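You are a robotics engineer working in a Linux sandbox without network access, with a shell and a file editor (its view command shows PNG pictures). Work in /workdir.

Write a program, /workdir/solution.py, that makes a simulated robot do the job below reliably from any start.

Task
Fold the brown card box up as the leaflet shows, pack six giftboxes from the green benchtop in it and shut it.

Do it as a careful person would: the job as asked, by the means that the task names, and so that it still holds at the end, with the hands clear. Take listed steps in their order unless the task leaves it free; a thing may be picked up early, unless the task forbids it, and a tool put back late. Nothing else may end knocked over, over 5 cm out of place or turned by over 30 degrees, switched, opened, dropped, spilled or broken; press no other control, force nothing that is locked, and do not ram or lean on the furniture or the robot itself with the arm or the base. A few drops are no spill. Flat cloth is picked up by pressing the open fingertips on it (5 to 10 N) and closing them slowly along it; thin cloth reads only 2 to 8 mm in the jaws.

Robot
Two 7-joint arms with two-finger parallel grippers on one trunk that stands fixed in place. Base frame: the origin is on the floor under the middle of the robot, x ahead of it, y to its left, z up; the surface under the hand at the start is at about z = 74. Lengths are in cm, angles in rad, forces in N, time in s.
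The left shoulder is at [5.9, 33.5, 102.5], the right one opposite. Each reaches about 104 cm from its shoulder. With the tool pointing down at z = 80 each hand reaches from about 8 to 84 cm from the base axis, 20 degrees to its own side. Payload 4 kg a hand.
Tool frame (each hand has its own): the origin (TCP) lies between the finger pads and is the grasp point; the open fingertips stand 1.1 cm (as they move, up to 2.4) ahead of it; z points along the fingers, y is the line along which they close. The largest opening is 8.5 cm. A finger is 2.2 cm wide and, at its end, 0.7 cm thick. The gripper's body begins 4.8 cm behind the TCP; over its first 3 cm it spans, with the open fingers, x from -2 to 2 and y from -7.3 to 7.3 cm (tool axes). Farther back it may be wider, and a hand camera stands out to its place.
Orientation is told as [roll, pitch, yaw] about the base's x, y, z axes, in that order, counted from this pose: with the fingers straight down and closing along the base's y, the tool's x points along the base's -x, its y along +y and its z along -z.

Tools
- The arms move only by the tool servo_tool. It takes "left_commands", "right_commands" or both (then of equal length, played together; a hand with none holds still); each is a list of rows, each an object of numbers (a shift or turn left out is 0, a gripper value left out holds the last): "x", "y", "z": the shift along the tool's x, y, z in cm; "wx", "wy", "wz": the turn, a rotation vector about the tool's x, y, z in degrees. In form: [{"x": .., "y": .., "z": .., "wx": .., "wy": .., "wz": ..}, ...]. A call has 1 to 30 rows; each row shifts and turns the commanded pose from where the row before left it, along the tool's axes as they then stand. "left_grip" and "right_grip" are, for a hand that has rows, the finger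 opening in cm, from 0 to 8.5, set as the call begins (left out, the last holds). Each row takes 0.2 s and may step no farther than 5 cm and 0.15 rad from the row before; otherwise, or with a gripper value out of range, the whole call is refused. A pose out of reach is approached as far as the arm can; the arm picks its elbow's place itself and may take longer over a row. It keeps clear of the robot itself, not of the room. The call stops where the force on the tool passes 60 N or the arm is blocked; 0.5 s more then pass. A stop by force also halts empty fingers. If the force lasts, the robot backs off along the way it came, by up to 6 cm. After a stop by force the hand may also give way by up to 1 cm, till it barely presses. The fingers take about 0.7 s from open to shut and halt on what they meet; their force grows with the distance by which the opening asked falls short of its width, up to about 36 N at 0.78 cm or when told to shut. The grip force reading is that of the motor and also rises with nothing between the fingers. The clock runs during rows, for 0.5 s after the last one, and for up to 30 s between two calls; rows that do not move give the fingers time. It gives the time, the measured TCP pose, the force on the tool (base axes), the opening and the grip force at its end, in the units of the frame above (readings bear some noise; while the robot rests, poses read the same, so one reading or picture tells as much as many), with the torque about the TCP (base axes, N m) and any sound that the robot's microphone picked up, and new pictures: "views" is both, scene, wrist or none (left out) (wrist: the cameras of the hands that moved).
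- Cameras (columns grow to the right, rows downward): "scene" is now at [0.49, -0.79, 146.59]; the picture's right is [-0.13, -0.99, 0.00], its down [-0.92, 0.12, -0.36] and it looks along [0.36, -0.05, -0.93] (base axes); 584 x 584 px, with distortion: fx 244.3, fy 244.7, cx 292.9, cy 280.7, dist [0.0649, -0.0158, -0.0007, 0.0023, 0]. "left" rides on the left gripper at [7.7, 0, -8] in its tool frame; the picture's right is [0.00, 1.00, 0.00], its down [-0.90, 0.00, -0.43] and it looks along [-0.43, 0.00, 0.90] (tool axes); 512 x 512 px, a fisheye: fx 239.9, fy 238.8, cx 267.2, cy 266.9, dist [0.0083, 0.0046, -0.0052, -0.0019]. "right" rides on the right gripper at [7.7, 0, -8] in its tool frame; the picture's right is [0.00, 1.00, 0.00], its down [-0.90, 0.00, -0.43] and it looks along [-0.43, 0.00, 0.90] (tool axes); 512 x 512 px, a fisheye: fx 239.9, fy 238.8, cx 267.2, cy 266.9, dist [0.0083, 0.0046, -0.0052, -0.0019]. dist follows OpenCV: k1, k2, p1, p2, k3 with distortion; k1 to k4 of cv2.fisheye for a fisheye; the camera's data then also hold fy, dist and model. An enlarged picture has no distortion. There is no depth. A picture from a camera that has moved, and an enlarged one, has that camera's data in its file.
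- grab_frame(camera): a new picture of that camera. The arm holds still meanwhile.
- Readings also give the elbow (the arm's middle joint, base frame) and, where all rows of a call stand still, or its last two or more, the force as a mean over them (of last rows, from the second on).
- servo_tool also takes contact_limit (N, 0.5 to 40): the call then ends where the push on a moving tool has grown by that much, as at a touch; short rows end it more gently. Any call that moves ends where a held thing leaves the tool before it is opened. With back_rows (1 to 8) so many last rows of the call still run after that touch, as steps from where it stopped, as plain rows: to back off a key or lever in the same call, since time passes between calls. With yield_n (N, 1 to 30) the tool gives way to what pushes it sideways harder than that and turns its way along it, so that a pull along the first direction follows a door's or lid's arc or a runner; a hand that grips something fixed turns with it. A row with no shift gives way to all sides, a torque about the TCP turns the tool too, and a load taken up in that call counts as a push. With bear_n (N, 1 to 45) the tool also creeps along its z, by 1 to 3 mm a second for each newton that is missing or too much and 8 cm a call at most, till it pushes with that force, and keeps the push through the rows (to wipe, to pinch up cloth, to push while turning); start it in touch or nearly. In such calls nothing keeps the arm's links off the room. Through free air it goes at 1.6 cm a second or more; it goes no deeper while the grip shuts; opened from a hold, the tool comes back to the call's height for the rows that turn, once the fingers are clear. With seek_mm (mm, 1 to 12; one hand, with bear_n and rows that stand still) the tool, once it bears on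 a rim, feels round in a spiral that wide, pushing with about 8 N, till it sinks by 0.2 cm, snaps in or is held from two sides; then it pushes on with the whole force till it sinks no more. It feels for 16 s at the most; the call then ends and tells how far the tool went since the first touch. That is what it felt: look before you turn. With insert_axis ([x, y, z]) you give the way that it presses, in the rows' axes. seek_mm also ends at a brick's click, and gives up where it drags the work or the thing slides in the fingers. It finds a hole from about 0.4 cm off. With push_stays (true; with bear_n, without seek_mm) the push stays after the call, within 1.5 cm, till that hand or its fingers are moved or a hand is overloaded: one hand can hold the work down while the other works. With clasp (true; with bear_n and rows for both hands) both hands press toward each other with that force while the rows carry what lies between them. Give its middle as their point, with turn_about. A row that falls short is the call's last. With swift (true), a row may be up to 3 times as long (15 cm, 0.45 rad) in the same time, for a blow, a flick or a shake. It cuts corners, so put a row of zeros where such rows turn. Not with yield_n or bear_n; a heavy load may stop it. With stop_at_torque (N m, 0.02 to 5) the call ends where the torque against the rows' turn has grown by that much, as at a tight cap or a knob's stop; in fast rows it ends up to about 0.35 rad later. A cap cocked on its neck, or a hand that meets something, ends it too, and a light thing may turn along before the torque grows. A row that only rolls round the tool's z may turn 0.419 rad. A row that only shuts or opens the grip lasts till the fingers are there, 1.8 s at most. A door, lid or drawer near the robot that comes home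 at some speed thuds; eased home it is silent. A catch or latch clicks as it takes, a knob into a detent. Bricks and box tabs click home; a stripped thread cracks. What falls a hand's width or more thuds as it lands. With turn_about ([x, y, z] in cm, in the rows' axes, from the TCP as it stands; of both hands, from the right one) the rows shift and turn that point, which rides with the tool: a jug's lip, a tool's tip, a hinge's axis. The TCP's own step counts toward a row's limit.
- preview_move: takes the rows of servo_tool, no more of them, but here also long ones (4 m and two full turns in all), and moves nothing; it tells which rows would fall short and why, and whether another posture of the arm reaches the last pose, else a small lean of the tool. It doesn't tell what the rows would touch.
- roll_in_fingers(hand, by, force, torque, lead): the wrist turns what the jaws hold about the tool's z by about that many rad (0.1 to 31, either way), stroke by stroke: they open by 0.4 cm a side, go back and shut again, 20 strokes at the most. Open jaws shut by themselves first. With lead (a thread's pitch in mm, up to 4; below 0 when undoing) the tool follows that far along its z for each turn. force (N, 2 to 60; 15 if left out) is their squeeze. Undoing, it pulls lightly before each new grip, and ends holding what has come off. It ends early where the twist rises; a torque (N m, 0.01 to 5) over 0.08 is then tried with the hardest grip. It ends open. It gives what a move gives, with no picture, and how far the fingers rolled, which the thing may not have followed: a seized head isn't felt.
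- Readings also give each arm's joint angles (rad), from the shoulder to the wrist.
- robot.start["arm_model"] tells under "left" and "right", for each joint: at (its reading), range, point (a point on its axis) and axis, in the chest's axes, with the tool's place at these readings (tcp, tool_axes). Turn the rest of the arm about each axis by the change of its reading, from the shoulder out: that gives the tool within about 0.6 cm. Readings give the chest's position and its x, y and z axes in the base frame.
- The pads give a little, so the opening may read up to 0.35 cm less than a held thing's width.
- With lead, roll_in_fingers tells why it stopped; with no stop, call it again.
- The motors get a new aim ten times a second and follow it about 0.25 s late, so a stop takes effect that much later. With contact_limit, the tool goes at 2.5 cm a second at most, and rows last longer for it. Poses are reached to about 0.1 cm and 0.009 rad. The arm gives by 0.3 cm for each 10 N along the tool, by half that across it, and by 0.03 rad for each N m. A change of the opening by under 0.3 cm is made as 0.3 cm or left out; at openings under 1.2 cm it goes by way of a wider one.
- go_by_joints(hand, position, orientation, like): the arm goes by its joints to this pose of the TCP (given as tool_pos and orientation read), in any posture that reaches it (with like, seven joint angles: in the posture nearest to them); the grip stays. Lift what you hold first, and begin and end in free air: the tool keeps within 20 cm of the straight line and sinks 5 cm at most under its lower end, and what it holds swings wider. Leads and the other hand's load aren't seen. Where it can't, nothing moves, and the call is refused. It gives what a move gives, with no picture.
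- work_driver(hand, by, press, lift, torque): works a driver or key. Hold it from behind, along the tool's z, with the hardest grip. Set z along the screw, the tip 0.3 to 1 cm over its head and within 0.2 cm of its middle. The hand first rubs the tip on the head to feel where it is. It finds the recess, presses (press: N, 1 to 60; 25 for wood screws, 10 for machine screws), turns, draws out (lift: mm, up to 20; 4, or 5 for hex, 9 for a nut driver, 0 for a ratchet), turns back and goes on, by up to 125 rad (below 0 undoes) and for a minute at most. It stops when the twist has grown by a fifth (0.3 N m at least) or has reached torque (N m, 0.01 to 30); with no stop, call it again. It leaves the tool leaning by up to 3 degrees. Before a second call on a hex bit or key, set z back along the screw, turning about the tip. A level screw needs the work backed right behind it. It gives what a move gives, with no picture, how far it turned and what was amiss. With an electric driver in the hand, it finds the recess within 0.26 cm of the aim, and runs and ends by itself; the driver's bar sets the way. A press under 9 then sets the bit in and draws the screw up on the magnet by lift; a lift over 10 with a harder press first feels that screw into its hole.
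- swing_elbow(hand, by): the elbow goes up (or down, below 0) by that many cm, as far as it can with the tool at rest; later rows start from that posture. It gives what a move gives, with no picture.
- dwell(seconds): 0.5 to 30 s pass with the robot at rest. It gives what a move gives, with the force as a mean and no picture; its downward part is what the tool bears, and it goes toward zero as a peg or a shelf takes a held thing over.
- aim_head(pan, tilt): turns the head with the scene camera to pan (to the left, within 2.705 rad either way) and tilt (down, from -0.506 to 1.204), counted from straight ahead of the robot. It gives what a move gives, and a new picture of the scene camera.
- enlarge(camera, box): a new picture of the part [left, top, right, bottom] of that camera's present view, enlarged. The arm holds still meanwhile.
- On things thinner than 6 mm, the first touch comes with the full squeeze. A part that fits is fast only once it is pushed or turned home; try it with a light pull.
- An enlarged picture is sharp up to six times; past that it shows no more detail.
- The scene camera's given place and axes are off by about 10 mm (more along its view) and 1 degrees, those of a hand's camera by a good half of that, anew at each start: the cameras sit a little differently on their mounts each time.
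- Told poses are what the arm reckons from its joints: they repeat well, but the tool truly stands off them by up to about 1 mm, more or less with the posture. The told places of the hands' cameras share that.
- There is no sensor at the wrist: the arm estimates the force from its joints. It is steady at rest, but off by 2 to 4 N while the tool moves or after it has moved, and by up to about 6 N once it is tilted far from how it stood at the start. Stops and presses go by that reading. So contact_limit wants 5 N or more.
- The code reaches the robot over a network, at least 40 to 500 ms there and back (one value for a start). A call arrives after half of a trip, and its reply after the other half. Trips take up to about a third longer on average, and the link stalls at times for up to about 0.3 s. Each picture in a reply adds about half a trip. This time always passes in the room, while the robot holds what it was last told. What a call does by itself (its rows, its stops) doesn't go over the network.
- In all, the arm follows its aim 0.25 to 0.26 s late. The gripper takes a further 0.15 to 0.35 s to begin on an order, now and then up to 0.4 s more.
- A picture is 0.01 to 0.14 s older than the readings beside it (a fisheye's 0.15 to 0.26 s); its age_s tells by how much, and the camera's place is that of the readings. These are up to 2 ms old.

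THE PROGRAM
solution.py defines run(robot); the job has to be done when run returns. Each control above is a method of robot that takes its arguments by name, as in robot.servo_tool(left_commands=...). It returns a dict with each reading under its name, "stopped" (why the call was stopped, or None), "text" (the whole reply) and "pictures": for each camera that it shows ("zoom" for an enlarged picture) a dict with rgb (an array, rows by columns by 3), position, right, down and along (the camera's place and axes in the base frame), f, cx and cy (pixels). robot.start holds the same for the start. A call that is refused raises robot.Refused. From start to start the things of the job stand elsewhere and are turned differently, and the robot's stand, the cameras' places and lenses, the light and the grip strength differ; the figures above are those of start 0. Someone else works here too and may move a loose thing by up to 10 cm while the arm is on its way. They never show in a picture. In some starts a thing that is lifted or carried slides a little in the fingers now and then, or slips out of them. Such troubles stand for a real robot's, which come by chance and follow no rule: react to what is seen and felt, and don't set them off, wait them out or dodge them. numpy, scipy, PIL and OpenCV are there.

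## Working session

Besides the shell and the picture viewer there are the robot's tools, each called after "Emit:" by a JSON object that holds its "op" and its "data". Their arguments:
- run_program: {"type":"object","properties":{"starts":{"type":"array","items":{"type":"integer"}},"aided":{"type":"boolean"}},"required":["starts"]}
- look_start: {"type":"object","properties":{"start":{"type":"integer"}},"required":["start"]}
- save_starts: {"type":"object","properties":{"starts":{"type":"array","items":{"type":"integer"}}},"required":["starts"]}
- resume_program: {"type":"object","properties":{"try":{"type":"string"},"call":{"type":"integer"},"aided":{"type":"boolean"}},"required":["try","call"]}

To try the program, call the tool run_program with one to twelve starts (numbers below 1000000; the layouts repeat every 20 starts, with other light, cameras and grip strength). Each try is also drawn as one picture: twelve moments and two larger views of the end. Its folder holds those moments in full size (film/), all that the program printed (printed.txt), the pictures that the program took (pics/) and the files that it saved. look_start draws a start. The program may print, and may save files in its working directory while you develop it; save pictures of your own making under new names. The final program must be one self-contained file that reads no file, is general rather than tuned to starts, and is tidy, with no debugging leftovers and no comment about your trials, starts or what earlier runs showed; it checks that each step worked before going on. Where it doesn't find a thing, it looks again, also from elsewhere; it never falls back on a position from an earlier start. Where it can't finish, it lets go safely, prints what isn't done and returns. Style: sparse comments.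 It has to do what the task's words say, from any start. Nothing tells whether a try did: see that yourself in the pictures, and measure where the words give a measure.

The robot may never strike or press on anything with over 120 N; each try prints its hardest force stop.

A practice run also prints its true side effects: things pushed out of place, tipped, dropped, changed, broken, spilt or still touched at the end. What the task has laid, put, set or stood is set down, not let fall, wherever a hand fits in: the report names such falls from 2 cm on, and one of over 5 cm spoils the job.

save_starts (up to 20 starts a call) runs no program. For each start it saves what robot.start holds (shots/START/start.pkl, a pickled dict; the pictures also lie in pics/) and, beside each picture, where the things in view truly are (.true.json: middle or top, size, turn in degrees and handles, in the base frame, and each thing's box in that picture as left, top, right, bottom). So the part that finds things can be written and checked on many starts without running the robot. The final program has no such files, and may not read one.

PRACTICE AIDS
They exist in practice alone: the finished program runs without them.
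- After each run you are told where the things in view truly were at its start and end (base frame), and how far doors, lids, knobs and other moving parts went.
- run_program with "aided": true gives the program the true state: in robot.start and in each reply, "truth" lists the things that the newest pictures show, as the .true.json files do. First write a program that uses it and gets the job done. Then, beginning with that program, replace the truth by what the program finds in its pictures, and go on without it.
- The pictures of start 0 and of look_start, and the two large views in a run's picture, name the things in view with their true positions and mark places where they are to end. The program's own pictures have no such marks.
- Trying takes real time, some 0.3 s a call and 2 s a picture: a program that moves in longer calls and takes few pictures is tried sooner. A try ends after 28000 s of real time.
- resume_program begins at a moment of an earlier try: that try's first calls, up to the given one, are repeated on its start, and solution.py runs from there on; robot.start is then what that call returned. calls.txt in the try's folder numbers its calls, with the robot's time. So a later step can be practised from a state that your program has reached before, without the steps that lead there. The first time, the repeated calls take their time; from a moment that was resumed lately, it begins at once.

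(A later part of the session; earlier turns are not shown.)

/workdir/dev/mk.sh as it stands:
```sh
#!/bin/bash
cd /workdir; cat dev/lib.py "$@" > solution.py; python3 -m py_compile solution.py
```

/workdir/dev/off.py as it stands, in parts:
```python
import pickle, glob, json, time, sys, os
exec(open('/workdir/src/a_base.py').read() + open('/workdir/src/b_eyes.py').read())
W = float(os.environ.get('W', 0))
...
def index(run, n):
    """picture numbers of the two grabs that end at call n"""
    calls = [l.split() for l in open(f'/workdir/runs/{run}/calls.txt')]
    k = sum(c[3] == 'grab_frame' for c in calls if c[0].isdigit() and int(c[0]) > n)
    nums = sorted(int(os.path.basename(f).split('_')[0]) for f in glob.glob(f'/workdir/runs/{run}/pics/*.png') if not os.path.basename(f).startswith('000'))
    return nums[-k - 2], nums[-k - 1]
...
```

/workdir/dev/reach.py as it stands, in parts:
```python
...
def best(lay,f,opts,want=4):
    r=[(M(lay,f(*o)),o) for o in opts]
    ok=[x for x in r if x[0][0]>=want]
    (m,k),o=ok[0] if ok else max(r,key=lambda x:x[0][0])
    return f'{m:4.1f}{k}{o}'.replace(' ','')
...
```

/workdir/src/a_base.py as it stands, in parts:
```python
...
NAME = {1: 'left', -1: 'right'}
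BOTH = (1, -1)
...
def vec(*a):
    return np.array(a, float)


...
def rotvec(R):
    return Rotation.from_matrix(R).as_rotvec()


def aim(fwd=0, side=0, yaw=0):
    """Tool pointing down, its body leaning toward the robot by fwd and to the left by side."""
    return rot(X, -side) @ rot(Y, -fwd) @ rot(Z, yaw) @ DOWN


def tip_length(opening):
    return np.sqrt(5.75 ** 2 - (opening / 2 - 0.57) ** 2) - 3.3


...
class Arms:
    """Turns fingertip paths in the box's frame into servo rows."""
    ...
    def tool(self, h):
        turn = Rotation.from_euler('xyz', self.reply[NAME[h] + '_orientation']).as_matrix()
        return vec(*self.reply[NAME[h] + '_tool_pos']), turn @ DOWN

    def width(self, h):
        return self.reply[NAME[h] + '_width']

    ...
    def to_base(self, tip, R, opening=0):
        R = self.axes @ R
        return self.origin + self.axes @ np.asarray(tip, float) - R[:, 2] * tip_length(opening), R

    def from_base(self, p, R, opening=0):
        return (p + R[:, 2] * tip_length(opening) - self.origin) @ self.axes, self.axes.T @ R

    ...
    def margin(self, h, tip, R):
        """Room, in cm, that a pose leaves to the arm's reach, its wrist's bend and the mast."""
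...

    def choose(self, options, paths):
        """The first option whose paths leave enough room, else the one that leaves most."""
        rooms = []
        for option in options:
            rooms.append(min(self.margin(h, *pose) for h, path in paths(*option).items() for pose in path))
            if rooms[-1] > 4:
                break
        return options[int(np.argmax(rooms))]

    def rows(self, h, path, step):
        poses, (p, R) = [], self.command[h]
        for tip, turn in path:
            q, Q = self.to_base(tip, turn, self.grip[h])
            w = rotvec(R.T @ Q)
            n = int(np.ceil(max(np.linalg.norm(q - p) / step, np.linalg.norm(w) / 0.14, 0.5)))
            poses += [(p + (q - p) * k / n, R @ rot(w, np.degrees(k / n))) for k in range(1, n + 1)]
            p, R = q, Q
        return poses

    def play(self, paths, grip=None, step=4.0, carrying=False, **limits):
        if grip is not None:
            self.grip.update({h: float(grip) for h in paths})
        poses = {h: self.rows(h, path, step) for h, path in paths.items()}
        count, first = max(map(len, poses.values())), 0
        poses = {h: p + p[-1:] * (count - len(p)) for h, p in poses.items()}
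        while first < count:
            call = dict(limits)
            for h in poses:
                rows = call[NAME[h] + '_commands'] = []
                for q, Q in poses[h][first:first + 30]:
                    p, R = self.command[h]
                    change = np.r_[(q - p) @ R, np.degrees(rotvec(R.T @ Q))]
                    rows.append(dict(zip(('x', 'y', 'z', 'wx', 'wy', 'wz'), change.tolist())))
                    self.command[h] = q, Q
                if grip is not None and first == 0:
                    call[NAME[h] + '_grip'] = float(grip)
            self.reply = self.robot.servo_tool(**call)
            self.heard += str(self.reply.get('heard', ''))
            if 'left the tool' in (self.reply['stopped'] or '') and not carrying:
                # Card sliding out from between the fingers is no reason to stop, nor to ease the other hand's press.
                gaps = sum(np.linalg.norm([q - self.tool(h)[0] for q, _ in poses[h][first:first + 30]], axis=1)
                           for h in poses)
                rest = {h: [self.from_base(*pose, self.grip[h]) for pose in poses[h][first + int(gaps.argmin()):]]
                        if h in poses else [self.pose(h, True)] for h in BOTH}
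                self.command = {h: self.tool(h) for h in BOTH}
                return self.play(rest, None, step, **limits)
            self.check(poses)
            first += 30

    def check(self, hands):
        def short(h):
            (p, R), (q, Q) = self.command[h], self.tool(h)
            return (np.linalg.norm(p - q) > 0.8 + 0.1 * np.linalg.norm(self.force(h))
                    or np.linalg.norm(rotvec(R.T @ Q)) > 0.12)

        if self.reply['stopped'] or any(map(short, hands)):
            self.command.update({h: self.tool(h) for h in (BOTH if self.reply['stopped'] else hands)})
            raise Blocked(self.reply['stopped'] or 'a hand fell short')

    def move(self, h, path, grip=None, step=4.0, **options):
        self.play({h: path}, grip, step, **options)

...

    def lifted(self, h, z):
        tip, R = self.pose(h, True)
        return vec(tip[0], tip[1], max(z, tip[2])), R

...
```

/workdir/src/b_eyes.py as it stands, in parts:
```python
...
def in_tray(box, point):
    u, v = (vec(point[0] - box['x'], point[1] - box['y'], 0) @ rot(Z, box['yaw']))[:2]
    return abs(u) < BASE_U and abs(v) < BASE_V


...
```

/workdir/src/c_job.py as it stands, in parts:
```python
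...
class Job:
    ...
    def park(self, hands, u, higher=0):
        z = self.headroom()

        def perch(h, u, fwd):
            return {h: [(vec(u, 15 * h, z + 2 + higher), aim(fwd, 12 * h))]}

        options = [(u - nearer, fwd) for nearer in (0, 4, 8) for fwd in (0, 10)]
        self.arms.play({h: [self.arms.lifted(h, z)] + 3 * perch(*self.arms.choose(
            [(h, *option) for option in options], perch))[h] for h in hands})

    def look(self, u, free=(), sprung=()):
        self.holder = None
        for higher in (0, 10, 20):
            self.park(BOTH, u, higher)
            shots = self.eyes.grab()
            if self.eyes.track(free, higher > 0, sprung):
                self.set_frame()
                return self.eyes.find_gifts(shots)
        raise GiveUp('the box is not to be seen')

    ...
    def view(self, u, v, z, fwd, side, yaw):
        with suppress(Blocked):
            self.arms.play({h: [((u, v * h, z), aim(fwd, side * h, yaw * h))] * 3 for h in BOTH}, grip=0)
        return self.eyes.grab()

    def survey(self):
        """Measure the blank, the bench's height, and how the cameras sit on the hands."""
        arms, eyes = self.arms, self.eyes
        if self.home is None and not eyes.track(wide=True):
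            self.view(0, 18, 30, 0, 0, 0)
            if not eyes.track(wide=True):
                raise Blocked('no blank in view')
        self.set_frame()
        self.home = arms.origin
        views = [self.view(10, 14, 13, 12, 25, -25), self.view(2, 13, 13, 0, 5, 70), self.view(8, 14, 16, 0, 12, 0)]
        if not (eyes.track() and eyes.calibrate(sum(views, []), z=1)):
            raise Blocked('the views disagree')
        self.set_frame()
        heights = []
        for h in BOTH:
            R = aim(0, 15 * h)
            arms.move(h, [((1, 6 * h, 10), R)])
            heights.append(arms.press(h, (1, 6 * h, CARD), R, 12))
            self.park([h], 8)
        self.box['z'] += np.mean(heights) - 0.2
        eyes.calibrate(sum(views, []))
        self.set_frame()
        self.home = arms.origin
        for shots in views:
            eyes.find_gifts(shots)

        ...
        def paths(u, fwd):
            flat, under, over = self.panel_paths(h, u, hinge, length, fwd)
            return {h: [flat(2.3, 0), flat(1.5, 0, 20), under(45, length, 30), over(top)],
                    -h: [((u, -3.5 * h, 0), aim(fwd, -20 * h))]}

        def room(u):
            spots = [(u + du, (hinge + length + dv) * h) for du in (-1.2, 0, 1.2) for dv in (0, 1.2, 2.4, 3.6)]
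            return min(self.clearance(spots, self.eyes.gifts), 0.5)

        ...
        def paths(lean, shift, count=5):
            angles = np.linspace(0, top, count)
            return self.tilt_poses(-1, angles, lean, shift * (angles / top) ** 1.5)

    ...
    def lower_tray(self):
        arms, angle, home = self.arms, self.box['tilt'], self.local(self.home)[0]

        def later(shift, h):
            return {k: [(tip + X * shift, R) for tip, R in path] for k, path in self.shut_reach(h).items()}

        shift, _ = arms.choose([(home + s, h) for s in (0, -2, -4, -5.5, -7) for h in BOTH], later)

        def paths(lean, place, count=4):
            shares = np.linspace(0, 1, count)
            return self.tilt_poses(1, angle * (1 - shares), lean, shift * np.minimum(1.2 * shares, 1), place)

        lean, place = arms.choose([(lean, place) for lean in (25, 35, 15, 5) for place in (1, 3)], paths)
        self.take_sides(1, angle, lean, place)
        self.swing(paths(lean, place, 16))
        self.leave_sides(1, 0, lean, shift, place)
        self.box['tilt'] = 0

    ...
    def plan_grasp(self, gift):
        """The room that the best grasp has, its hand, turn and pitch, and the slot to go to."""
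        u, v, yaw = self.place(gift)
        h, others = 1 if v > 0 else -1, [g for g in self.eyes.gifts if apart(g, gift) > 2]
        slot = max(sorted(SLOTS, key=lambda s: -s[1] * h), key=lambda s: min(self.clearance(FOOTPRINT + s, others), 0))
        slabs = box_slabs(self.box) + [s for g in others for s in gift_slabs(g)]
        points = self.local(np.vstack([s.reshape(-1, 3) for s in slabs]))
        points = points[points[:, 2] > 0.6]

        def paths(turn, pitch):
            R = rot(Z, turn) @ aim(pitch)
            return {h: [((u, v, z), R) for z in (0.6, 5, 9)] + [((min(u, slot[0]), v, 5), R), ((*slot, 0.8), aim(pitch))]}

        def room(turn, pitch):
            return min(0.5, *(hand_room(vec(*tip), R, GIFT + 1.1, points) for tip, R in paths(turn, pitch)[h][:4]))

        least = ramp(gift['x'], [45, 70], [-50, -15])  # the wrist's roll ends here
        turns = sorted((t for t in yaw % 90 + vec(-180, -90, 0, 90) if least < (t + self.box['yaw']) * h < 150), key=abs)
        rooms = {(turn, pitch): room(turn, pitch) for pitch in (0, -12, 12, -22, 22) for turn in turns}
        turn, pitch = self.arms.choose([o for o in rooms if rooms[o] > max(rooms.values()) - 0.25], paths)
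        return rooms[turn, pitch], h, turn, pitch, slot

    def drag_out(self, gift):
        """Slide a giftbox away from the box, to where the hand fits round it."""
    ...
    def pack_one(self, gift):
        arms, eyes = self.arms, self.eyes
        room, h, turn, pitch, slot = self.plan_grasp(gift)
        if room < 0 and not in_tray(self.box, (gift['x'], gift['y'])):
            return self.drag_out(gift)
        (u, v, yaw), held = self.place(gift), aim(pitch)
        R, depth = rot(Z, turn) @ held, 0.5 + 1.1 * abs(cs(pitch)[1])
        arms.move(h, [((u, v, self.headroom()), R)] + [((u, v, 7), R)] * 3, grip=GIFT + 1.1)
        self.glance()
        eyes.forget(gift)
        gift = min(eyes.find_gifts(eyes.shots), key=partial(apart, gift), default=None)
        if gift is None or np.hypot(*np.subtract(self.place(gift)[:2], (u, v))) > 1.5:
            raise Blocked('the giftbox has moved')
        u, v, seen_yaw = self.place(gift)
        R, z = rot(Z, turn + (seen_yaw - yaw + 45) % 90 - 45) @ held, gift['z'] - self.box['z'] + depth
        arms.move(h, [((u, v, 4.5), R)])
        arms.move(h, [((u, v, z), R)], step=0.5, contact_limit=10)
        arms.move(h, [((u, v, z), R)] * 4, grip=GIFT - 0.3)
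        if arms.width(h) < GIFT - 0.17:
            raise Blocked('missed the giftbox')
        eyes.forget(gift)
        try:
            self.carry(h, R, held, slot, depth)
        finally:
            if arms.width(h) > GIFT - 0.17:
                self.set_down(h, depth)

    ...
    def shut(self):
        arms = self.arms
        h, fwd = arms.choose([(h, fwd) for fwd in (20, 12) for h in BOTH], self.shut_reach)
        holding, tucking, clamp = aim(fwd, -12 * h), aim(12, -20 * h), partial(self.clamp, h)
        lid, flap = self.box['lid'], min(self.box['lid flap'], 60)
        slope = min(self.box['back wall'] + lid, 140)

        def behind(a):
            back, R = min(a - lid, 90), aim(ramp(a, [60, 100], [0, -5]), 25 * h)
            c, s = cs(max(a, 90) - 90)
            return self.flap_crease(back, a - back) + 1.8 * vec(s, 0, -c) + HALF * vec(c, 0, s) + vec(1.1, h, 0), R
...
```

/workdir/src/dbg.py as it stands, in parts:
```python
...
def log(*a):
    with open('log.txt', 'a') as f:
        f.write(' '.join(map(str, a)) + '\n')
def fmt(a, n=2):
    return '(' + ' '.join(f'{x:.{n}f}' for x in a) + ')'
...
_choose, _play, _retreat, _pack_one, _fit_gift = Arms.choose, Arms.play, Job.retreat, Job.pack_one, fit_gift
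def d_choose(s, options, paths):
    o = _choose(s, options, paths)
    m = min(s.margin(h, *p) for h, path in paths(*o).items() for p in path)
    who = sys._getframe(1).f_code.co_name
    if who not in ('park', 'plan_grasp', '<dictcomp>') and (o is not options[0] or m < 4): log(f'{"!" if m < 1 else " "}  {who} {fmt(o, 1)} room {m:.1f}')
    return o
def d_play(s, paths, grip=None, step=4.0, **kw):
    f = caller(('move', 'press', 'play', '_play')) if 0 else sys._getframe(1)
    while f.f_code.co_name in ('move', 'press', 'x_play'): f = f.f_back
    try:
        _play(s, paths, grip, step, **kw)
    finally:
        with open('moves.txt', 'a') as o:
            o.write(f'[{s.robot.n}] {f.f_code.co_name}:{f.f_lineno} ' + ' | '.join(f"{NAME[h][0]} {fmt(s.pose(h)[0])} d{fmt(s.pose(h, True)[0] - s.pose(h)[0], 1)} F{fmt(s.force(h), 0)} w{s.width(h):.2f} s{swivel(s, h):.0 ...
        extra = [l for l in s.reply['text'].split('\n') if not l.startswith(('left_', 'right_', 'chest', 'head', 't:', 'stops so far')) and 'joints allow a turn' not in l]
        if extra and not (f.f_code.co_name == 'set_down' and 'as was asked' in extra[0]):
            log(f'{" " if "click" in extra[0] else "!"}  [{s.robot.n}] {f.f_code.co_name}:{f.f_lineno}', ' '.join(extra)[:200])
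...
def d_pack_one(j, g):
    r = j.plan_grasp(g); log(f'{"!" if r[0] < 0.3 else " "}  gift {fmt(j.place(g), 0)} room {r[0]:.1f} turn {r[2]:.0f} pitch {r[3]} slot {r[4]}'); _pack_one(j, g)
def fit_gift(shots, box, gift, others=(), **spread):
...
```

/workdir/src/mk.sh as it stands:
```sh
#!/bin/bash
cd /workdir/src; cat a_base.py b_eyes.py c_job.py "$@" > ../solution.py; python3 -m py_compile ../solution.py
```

View /workdir/pics/sheet.png

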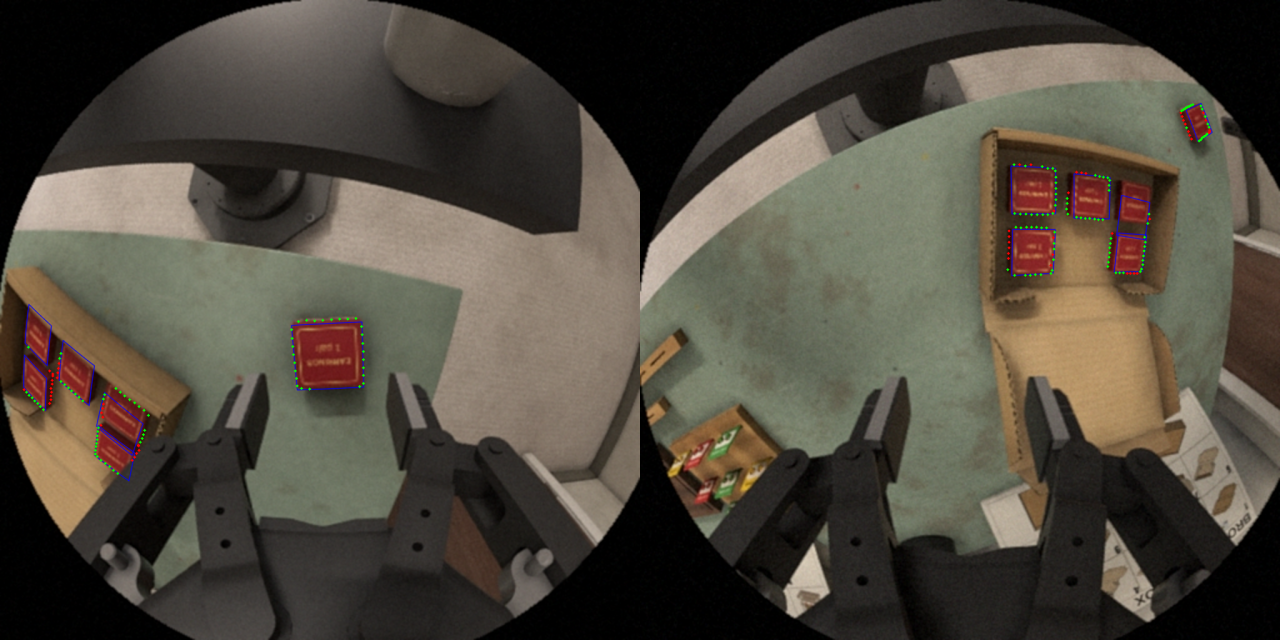

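```bash
cd /workdir; python3 - <<'E'
s=open('src/a_base.py').read()
a=s.index("    def choose(self"); b=s.index("    def rows(self")
s=s[:a]+'''    def rank(self, options, paths):
        """The options whose paths leave enough room, then the others by the room that they leave."""
        return sorted(options, key=lambda option: -min(
            4, *(self.margin(h, *pose) for h, path in paths(*option).items() for pose in path)))

    def in_reach(self, paths):
        count = max(map(len, paths.values()))
        poses = {h: [self.to_base(*pose) for pose in padded(path, count)] for h, path in paths.items()}
        try:
            return 'fall short' not in self.robot.preview_move(**self.commands(poses))['text']
        except self.robot.Refused:
            return False

    def choose(self, options, paths):
        options = self.rank(options, paths)
        return next((option for option in options[:10] if self.in_reach(paths(*option))), options[0])

    def commands(self, poses):
        call = {}
        for h, path in poses.items():
            changes = [np.r_[(q - p) @ R, np.degrees(rotvec(R.T @ Q))] for (p, R), (q, Q) in zip([self.command[h]] + path, path)]
            call[NAME[h] + '_commands'] = [dict(zip(('x', 'y', 'z', 'wx', 'wy', 'wz'), c.tolist())) for c in changes]
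        return call

'''+s[b:]
a=s.index("        poses = {h: p + p[-1:]"); b=s.index("            self.heard += str")
s=s[:a]+'''        poses = {h: padded(p, count) for h, p in poses.items()}
        while first < count:
            part = {h: p[first:first + 30] for h, p in poses.items()}
            grips = {NAME[h] + '_grip': float(grip) for h in part if grip is not None and first == 0}
            self.reply = self.robot.servo_tool(**self.commands(part), **grips, **limits)
            self.command.update({h: p[-1] for h, p in part.items()})
'''+s[b:]
s=s.replace("""                gaps = sum(np.linalg.norm([q - self.tool(h)[0] for q, _ in poses[h][first:first + 30]], axis=1)
                           for h in poses)""","""                gaps = sum(np.linalg.norm([q - self.tool(h)[0] for q, _ in part[h]], axis=1) for h in part)""")
s=s.replace('''def tip_length(opening):''','''def padded(path, count):
    return path + path[-1:] * (count - len(path))


def tip_length(opening):''')
s=s.replace('''    def lifted(self, h, z):''','''    def untwist(self, h):
        """A wrist that has flipped over drives the elbow inward; go back to the first posture, well above the bench."""
        if self.reply[NAME[h] + '_joint angles'][5] < 0:
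            high = self.shoulder[h] + vec(32, -8 * h, 3)
            tip, R = self.from_base(high, aim(0, 0, 30 * h), self.grip[h])
            self.move(h, [self.lifted(h, tip[2] - 8), (tip, R)])
            with suppress(self.robot.Refused):
                self.reply = self.robot.go_by_joints(hand=NAME[h], position=high.tolist(), orientation=[0, 0, np.radians(30 * h)],
                                                     like=self.robot.start[NAME[h] + '_joint angles'])
            self.command[h] = self.tool(h)

    def lifted(self, h, z):''')
open('src/a_base.py','w').write(s)

s=open('src/c_job.py').read()
s=s.replace("""        self.arms.play({h: [self.arms.lifted(h, z)] + 3 * perch(*self.arms.choose(
            [(h, *option) for option in options], perch))[h] for h in hands})""","""        best = {h: self.arms.rank([(h, *option) for option in options], perch)[0] for h in hands}
        self.arms.play({h: [self.arms.lifted(h, z)] + 3 * perch(*best[h])[h] for h in hands})""")
s=s.replace("""        self.holder = None
        for higher in (0, 10, 20):
            self.park(BOTH, u, higher)
""","""        self.holder = None
        for h in BOTH:
            with suppress(Blocked):
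                self.arms.untwist(h)
        for higher in (0, 10, 20):
            with suppress(Blocked):
                self.park(BOTH, u, higher)
""")
s=s.replace("self.view(10, 14, 13, 12, 25, -25)","self.view(10, 14, 13, 12, 25, 10)")
s=s.replace("""        turn, pitch = self.arms.choose([o for o in rooms if rooms[o] > max(rooms.values()) - 0.25], paths)
        return rooms[turn, pitch], h, turn, pitch, slot""","""        room = max(rooms.values())
        return room, h, slot, partial(self.arms.choose, [o for o in rooms if rooms[o] > room - 0.25], paths)""")
s=s.replace('''"""The room that the best grasp has, its hand, turn and pitch, and the slot to go to."""''','''"""The room that the best grasp has, its hand, the slot to go to, and what picks the hand's turn and pitch."""''')
s=s.replace("""        room, h, turn, pitch, slot = self.plan_grasp(gift)
        if room < 0 and not in_tray(self.box, (gift['x'], gift['y'])):
            return self.drag_out(gift)
""","""        room, h, slot, pick = self.plan_grasp(gift)
        if room < 0 and not in_tray(self.box, (gift['x'], gift['y'])):
            return self.drag_out(gift)
        turn, pitch = pick()
""")
s=s.replace("""        def room(turn, pitch):
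            return min(0.5""","""        def free(turn, pitch):
            return min(0.5""").replace("rooms = {(turn, pitch): room(turn, pitch)","rooms = {(turn, pitch): free(turn, pitch)")
s=s.replace("""        h, fwd = arms.choose([(h, fwd) for fwd in (20, 12) for h in BOTH], self.shut_reach)""","""        h, fwd = arms.choose([(h, fwd) for fwd in (20, 12, 6) for h in BOTH], self.shut_reach)""")
s=s.replace("shift, _ = arms.choose([(home + s, h) for s in (0, -2, -4, -5.5, -7) for h in BOTH], later)","shift, _ = arms.rank([(home + s, h) for s in (0, -2, -4, -5.5, -7) for h in BOTH], later)[0]")
open('src/c_job.py','w').write(s)

s=open('src/dbg.py').read()
a=s.index("def d_choose"); b=s.index("def d_play")
s=s[:a]+'''def d_choose(s, options, paths):
    o = _choose(s, options, paths); k = s.rank(options, paths).index(o)
    m = min(s.margin(h, *p) for h, path in paths(*o).items() for p in path)
    who = sys._getframe(1).f_code.co_name; bad = 'fall short' in s.robot.last['text']
    if o is not options[0] or m < 4 or bad: log(f'{"!" if m < 1 or k or bad else " "}  {who} {fmt(o, 1)} room {m:.1f} rank {k}', s.robot.last['text'][:130] if bad else '')
    return o
_untwist = Arms.untwist
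def d_untwist(s, h):
    q = s.reply[NAME[h] + '_joint angles'][5]; _untwist(s, h)
    if q < 0: log(f'!  [{s.robot.n}] untwist {h} q6 {q} > {s.reply[NAME[h] + "_joint angles"][5]}')
Arms.untwist = d_untwist
'''+s[b:]
s=s.replace("room {r[0]:.1f} turn {r[2]:.0f} pitch {r[3]} slot {r[4]}","room {r[0]:.1f} slot {r[2]}")
open('src/dbg.py','w').write(s)
E
sed -n '/    def play/,/    def check/p' src/a_base.py; src/mk.sh dbg.py
```

```text
    def play(self, paths, grip=None, step=4.0, carrying=False, **limits):
        if grip is not None:
            self.grip.update({h: float(grip) for h in paths})
        poses = {h: self.rows(h, path, step) for h, path in paths.items()}
        count, first = max(map(len, poses.values())), 0
        poses = {h: padded(p, count) for h, p in poses.items()}
        while first < count:
            part = {h: p[first:first + 30] for h, p in poses.items()}
            grips = {NAME[h] + '_grip': float(grip) for h in part if grip is not None and first == 0}
            self.reply = self.robot.servo_tool(**self.commands(part), **grips, **limits)
            self.command.update({h: p[-1] for h, p in part.items()})
            self.heard += str(self.reply.get('heard', ''))
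            if 'left the tool' in (self.reply['stopped'] or '') and not carrying:
                # Card sliding out from between the fingers is no reason to stop, nor to ease the other hand's press.
                gaps = sum(np.linalg.norm([q - self.tool(h)[0] for q, _ in part[h]], axis=1) for h in part)
                rest = {h: [self.from_base(*pose, self.grip[h]) for pose in poses[h][first + int(gaps.argmin()):]]
                        if h in poses else [self.pose(h, True)] for h in BOTH}
                self.command = {h: self.tool(h) for h in BOTH}
                return self.play(rest, None, step, **limits)
            self.check(poses)
            first += 30

    def check(self, hands):
```

```bash
cd /workdir; python3 - <<'E'
s=open('src/a_base.py').read()
s=s.replace("""like=self.robot.start[NAME[h] + '_joint angles'])
            self.command[h] = self.tool(h)
""","""like=self.robot.start[NAME[h] + '_joint angles'])
            self.check([h])
""")
open('src/a_base.py','w').write(s)
E
src/mk.sh dbg.py; for r in 052_start10 052_start9 052_start18 052_start6; do echo $r; grep "park" runs/$r/moves.txt | grep "|" | awk 'NR%3==0' | sed -E 's/^(\[[0-9]+\]).* d(\([^)]*\)).* d(\([^)]*\)).*/\1\2\3/' | tr '\n' ' '; echo; done
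```

```text
052_start10
[60](-0.0 0.0 0.0)(0.0 -0.1 -0.0) [109](-0.0 0.0 0.1)(0.1 -0.0 -0.1) [174](-0.2 0.1 0.1)(-0.0 -0.0 0.1) [217](-0.1 0.0 0.2)(0.0 -0.1 0.2) [265](-0.0 0.0 -0.0)(-0.0 0.1 0.0) [313](0.1 0.0 -0.1)(-0.0 -0.0 0.0) [348](-0.0 0.1 0.1)(-0.1 -0.0 -0.0) 
052_start9
[60](0.0 0.0 -0.0)(0.0 0.0 -0.0) [109](-0.0 0.1 0.0)(-0.1 0.1 0.1) [173](-0.1 -0.0 0.0)(-0.0 -0.1 0.1) [216](-0.0 0.1 0.0)(-0.0 -0.1 0.1) [264](-0.0 0.0 0.0)(-0.1 0.1 -0.0) [312](-0.0 -0.0 -0.1)(-0.1 -0.1 0.1) 
052_start18
[60](0.1 0.1 -0.1)(-0.0 0.0 -0.1) [109](-0.0 0.0 0.0)(-0.0 -0.0 -0.1) [173](-0.1 0.1 0.1)(-0.1 -0.0 0.2) [216](-0.1 0.1 0.0)(-0.1 -0.0 0.2) [264](-0.0 0.0 0.0)(-0.0 0.1 0.0) [312](0.0 0.0 -0.0)(0.1 0.0 0.0) 
052_start6
[60](0.0 0.1 -0.0)(-0.1 -0.0 -0.1) [109](0.3 -0.2 0.0)(-0.1 0.0 0.0) [173](-0.1 0.0 0.1)(-0.0 0.1 -0.0) [216](-0.2 0.0 0.1)(0.0 -0.0 -0.1) [264](-0.1 -0.1 0.1)(0.0 0.0 -0.0) [306](-0.1 0.0 0.1)(-0.0 -0.0 -0.0) [330](0.0 0.0 0.0)(-0.0 0.1 -0.0) [345](0.0 0.0 -0.0)(0.0 -0.0 -0.0) 
```

```bash
cd /workdir; python3 - <<'E'
s=open('src/a_base.py').read()
s=s.replace("""        self.command = {h: self.tool(h) for h in BOTH}
        self.grip = {""","""        self.command = {h: self.tool(h) for h in BOTH}
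        self.grip = {""")
s=s.replace("""                self.command = {h: self.tool(h) for h in BOTH}
                return self.play(rest""","""                self.resync(BOTH)
                return self.play(rest""")
s=s.replace("""            self.command.update({h: self.tool(h) for h in (BOTH if self.reply['stopped'] else hands)})
""","""            self.resync(BOTH if self.reply['stopped'] else hands)
""")
s=s.replace("""    def width(self, h):""","""    def resync(self, hands):
        self.command.update({h: self.tool(h) for h in hands})

    def width(self, h):""")
open('src/a_base.py','w').write(s)
s=open('src/c_job.py').read()
s=s.replace("""perch(*best[h])[h] for h in hands})
""","""perch(*best[h])[h] for h in hands})
        self.arms.resync(hands)
""")
open('src/c_job.py','w').write(s)
E
src/mk.sh dbg.py
```

```text
(no output)
```

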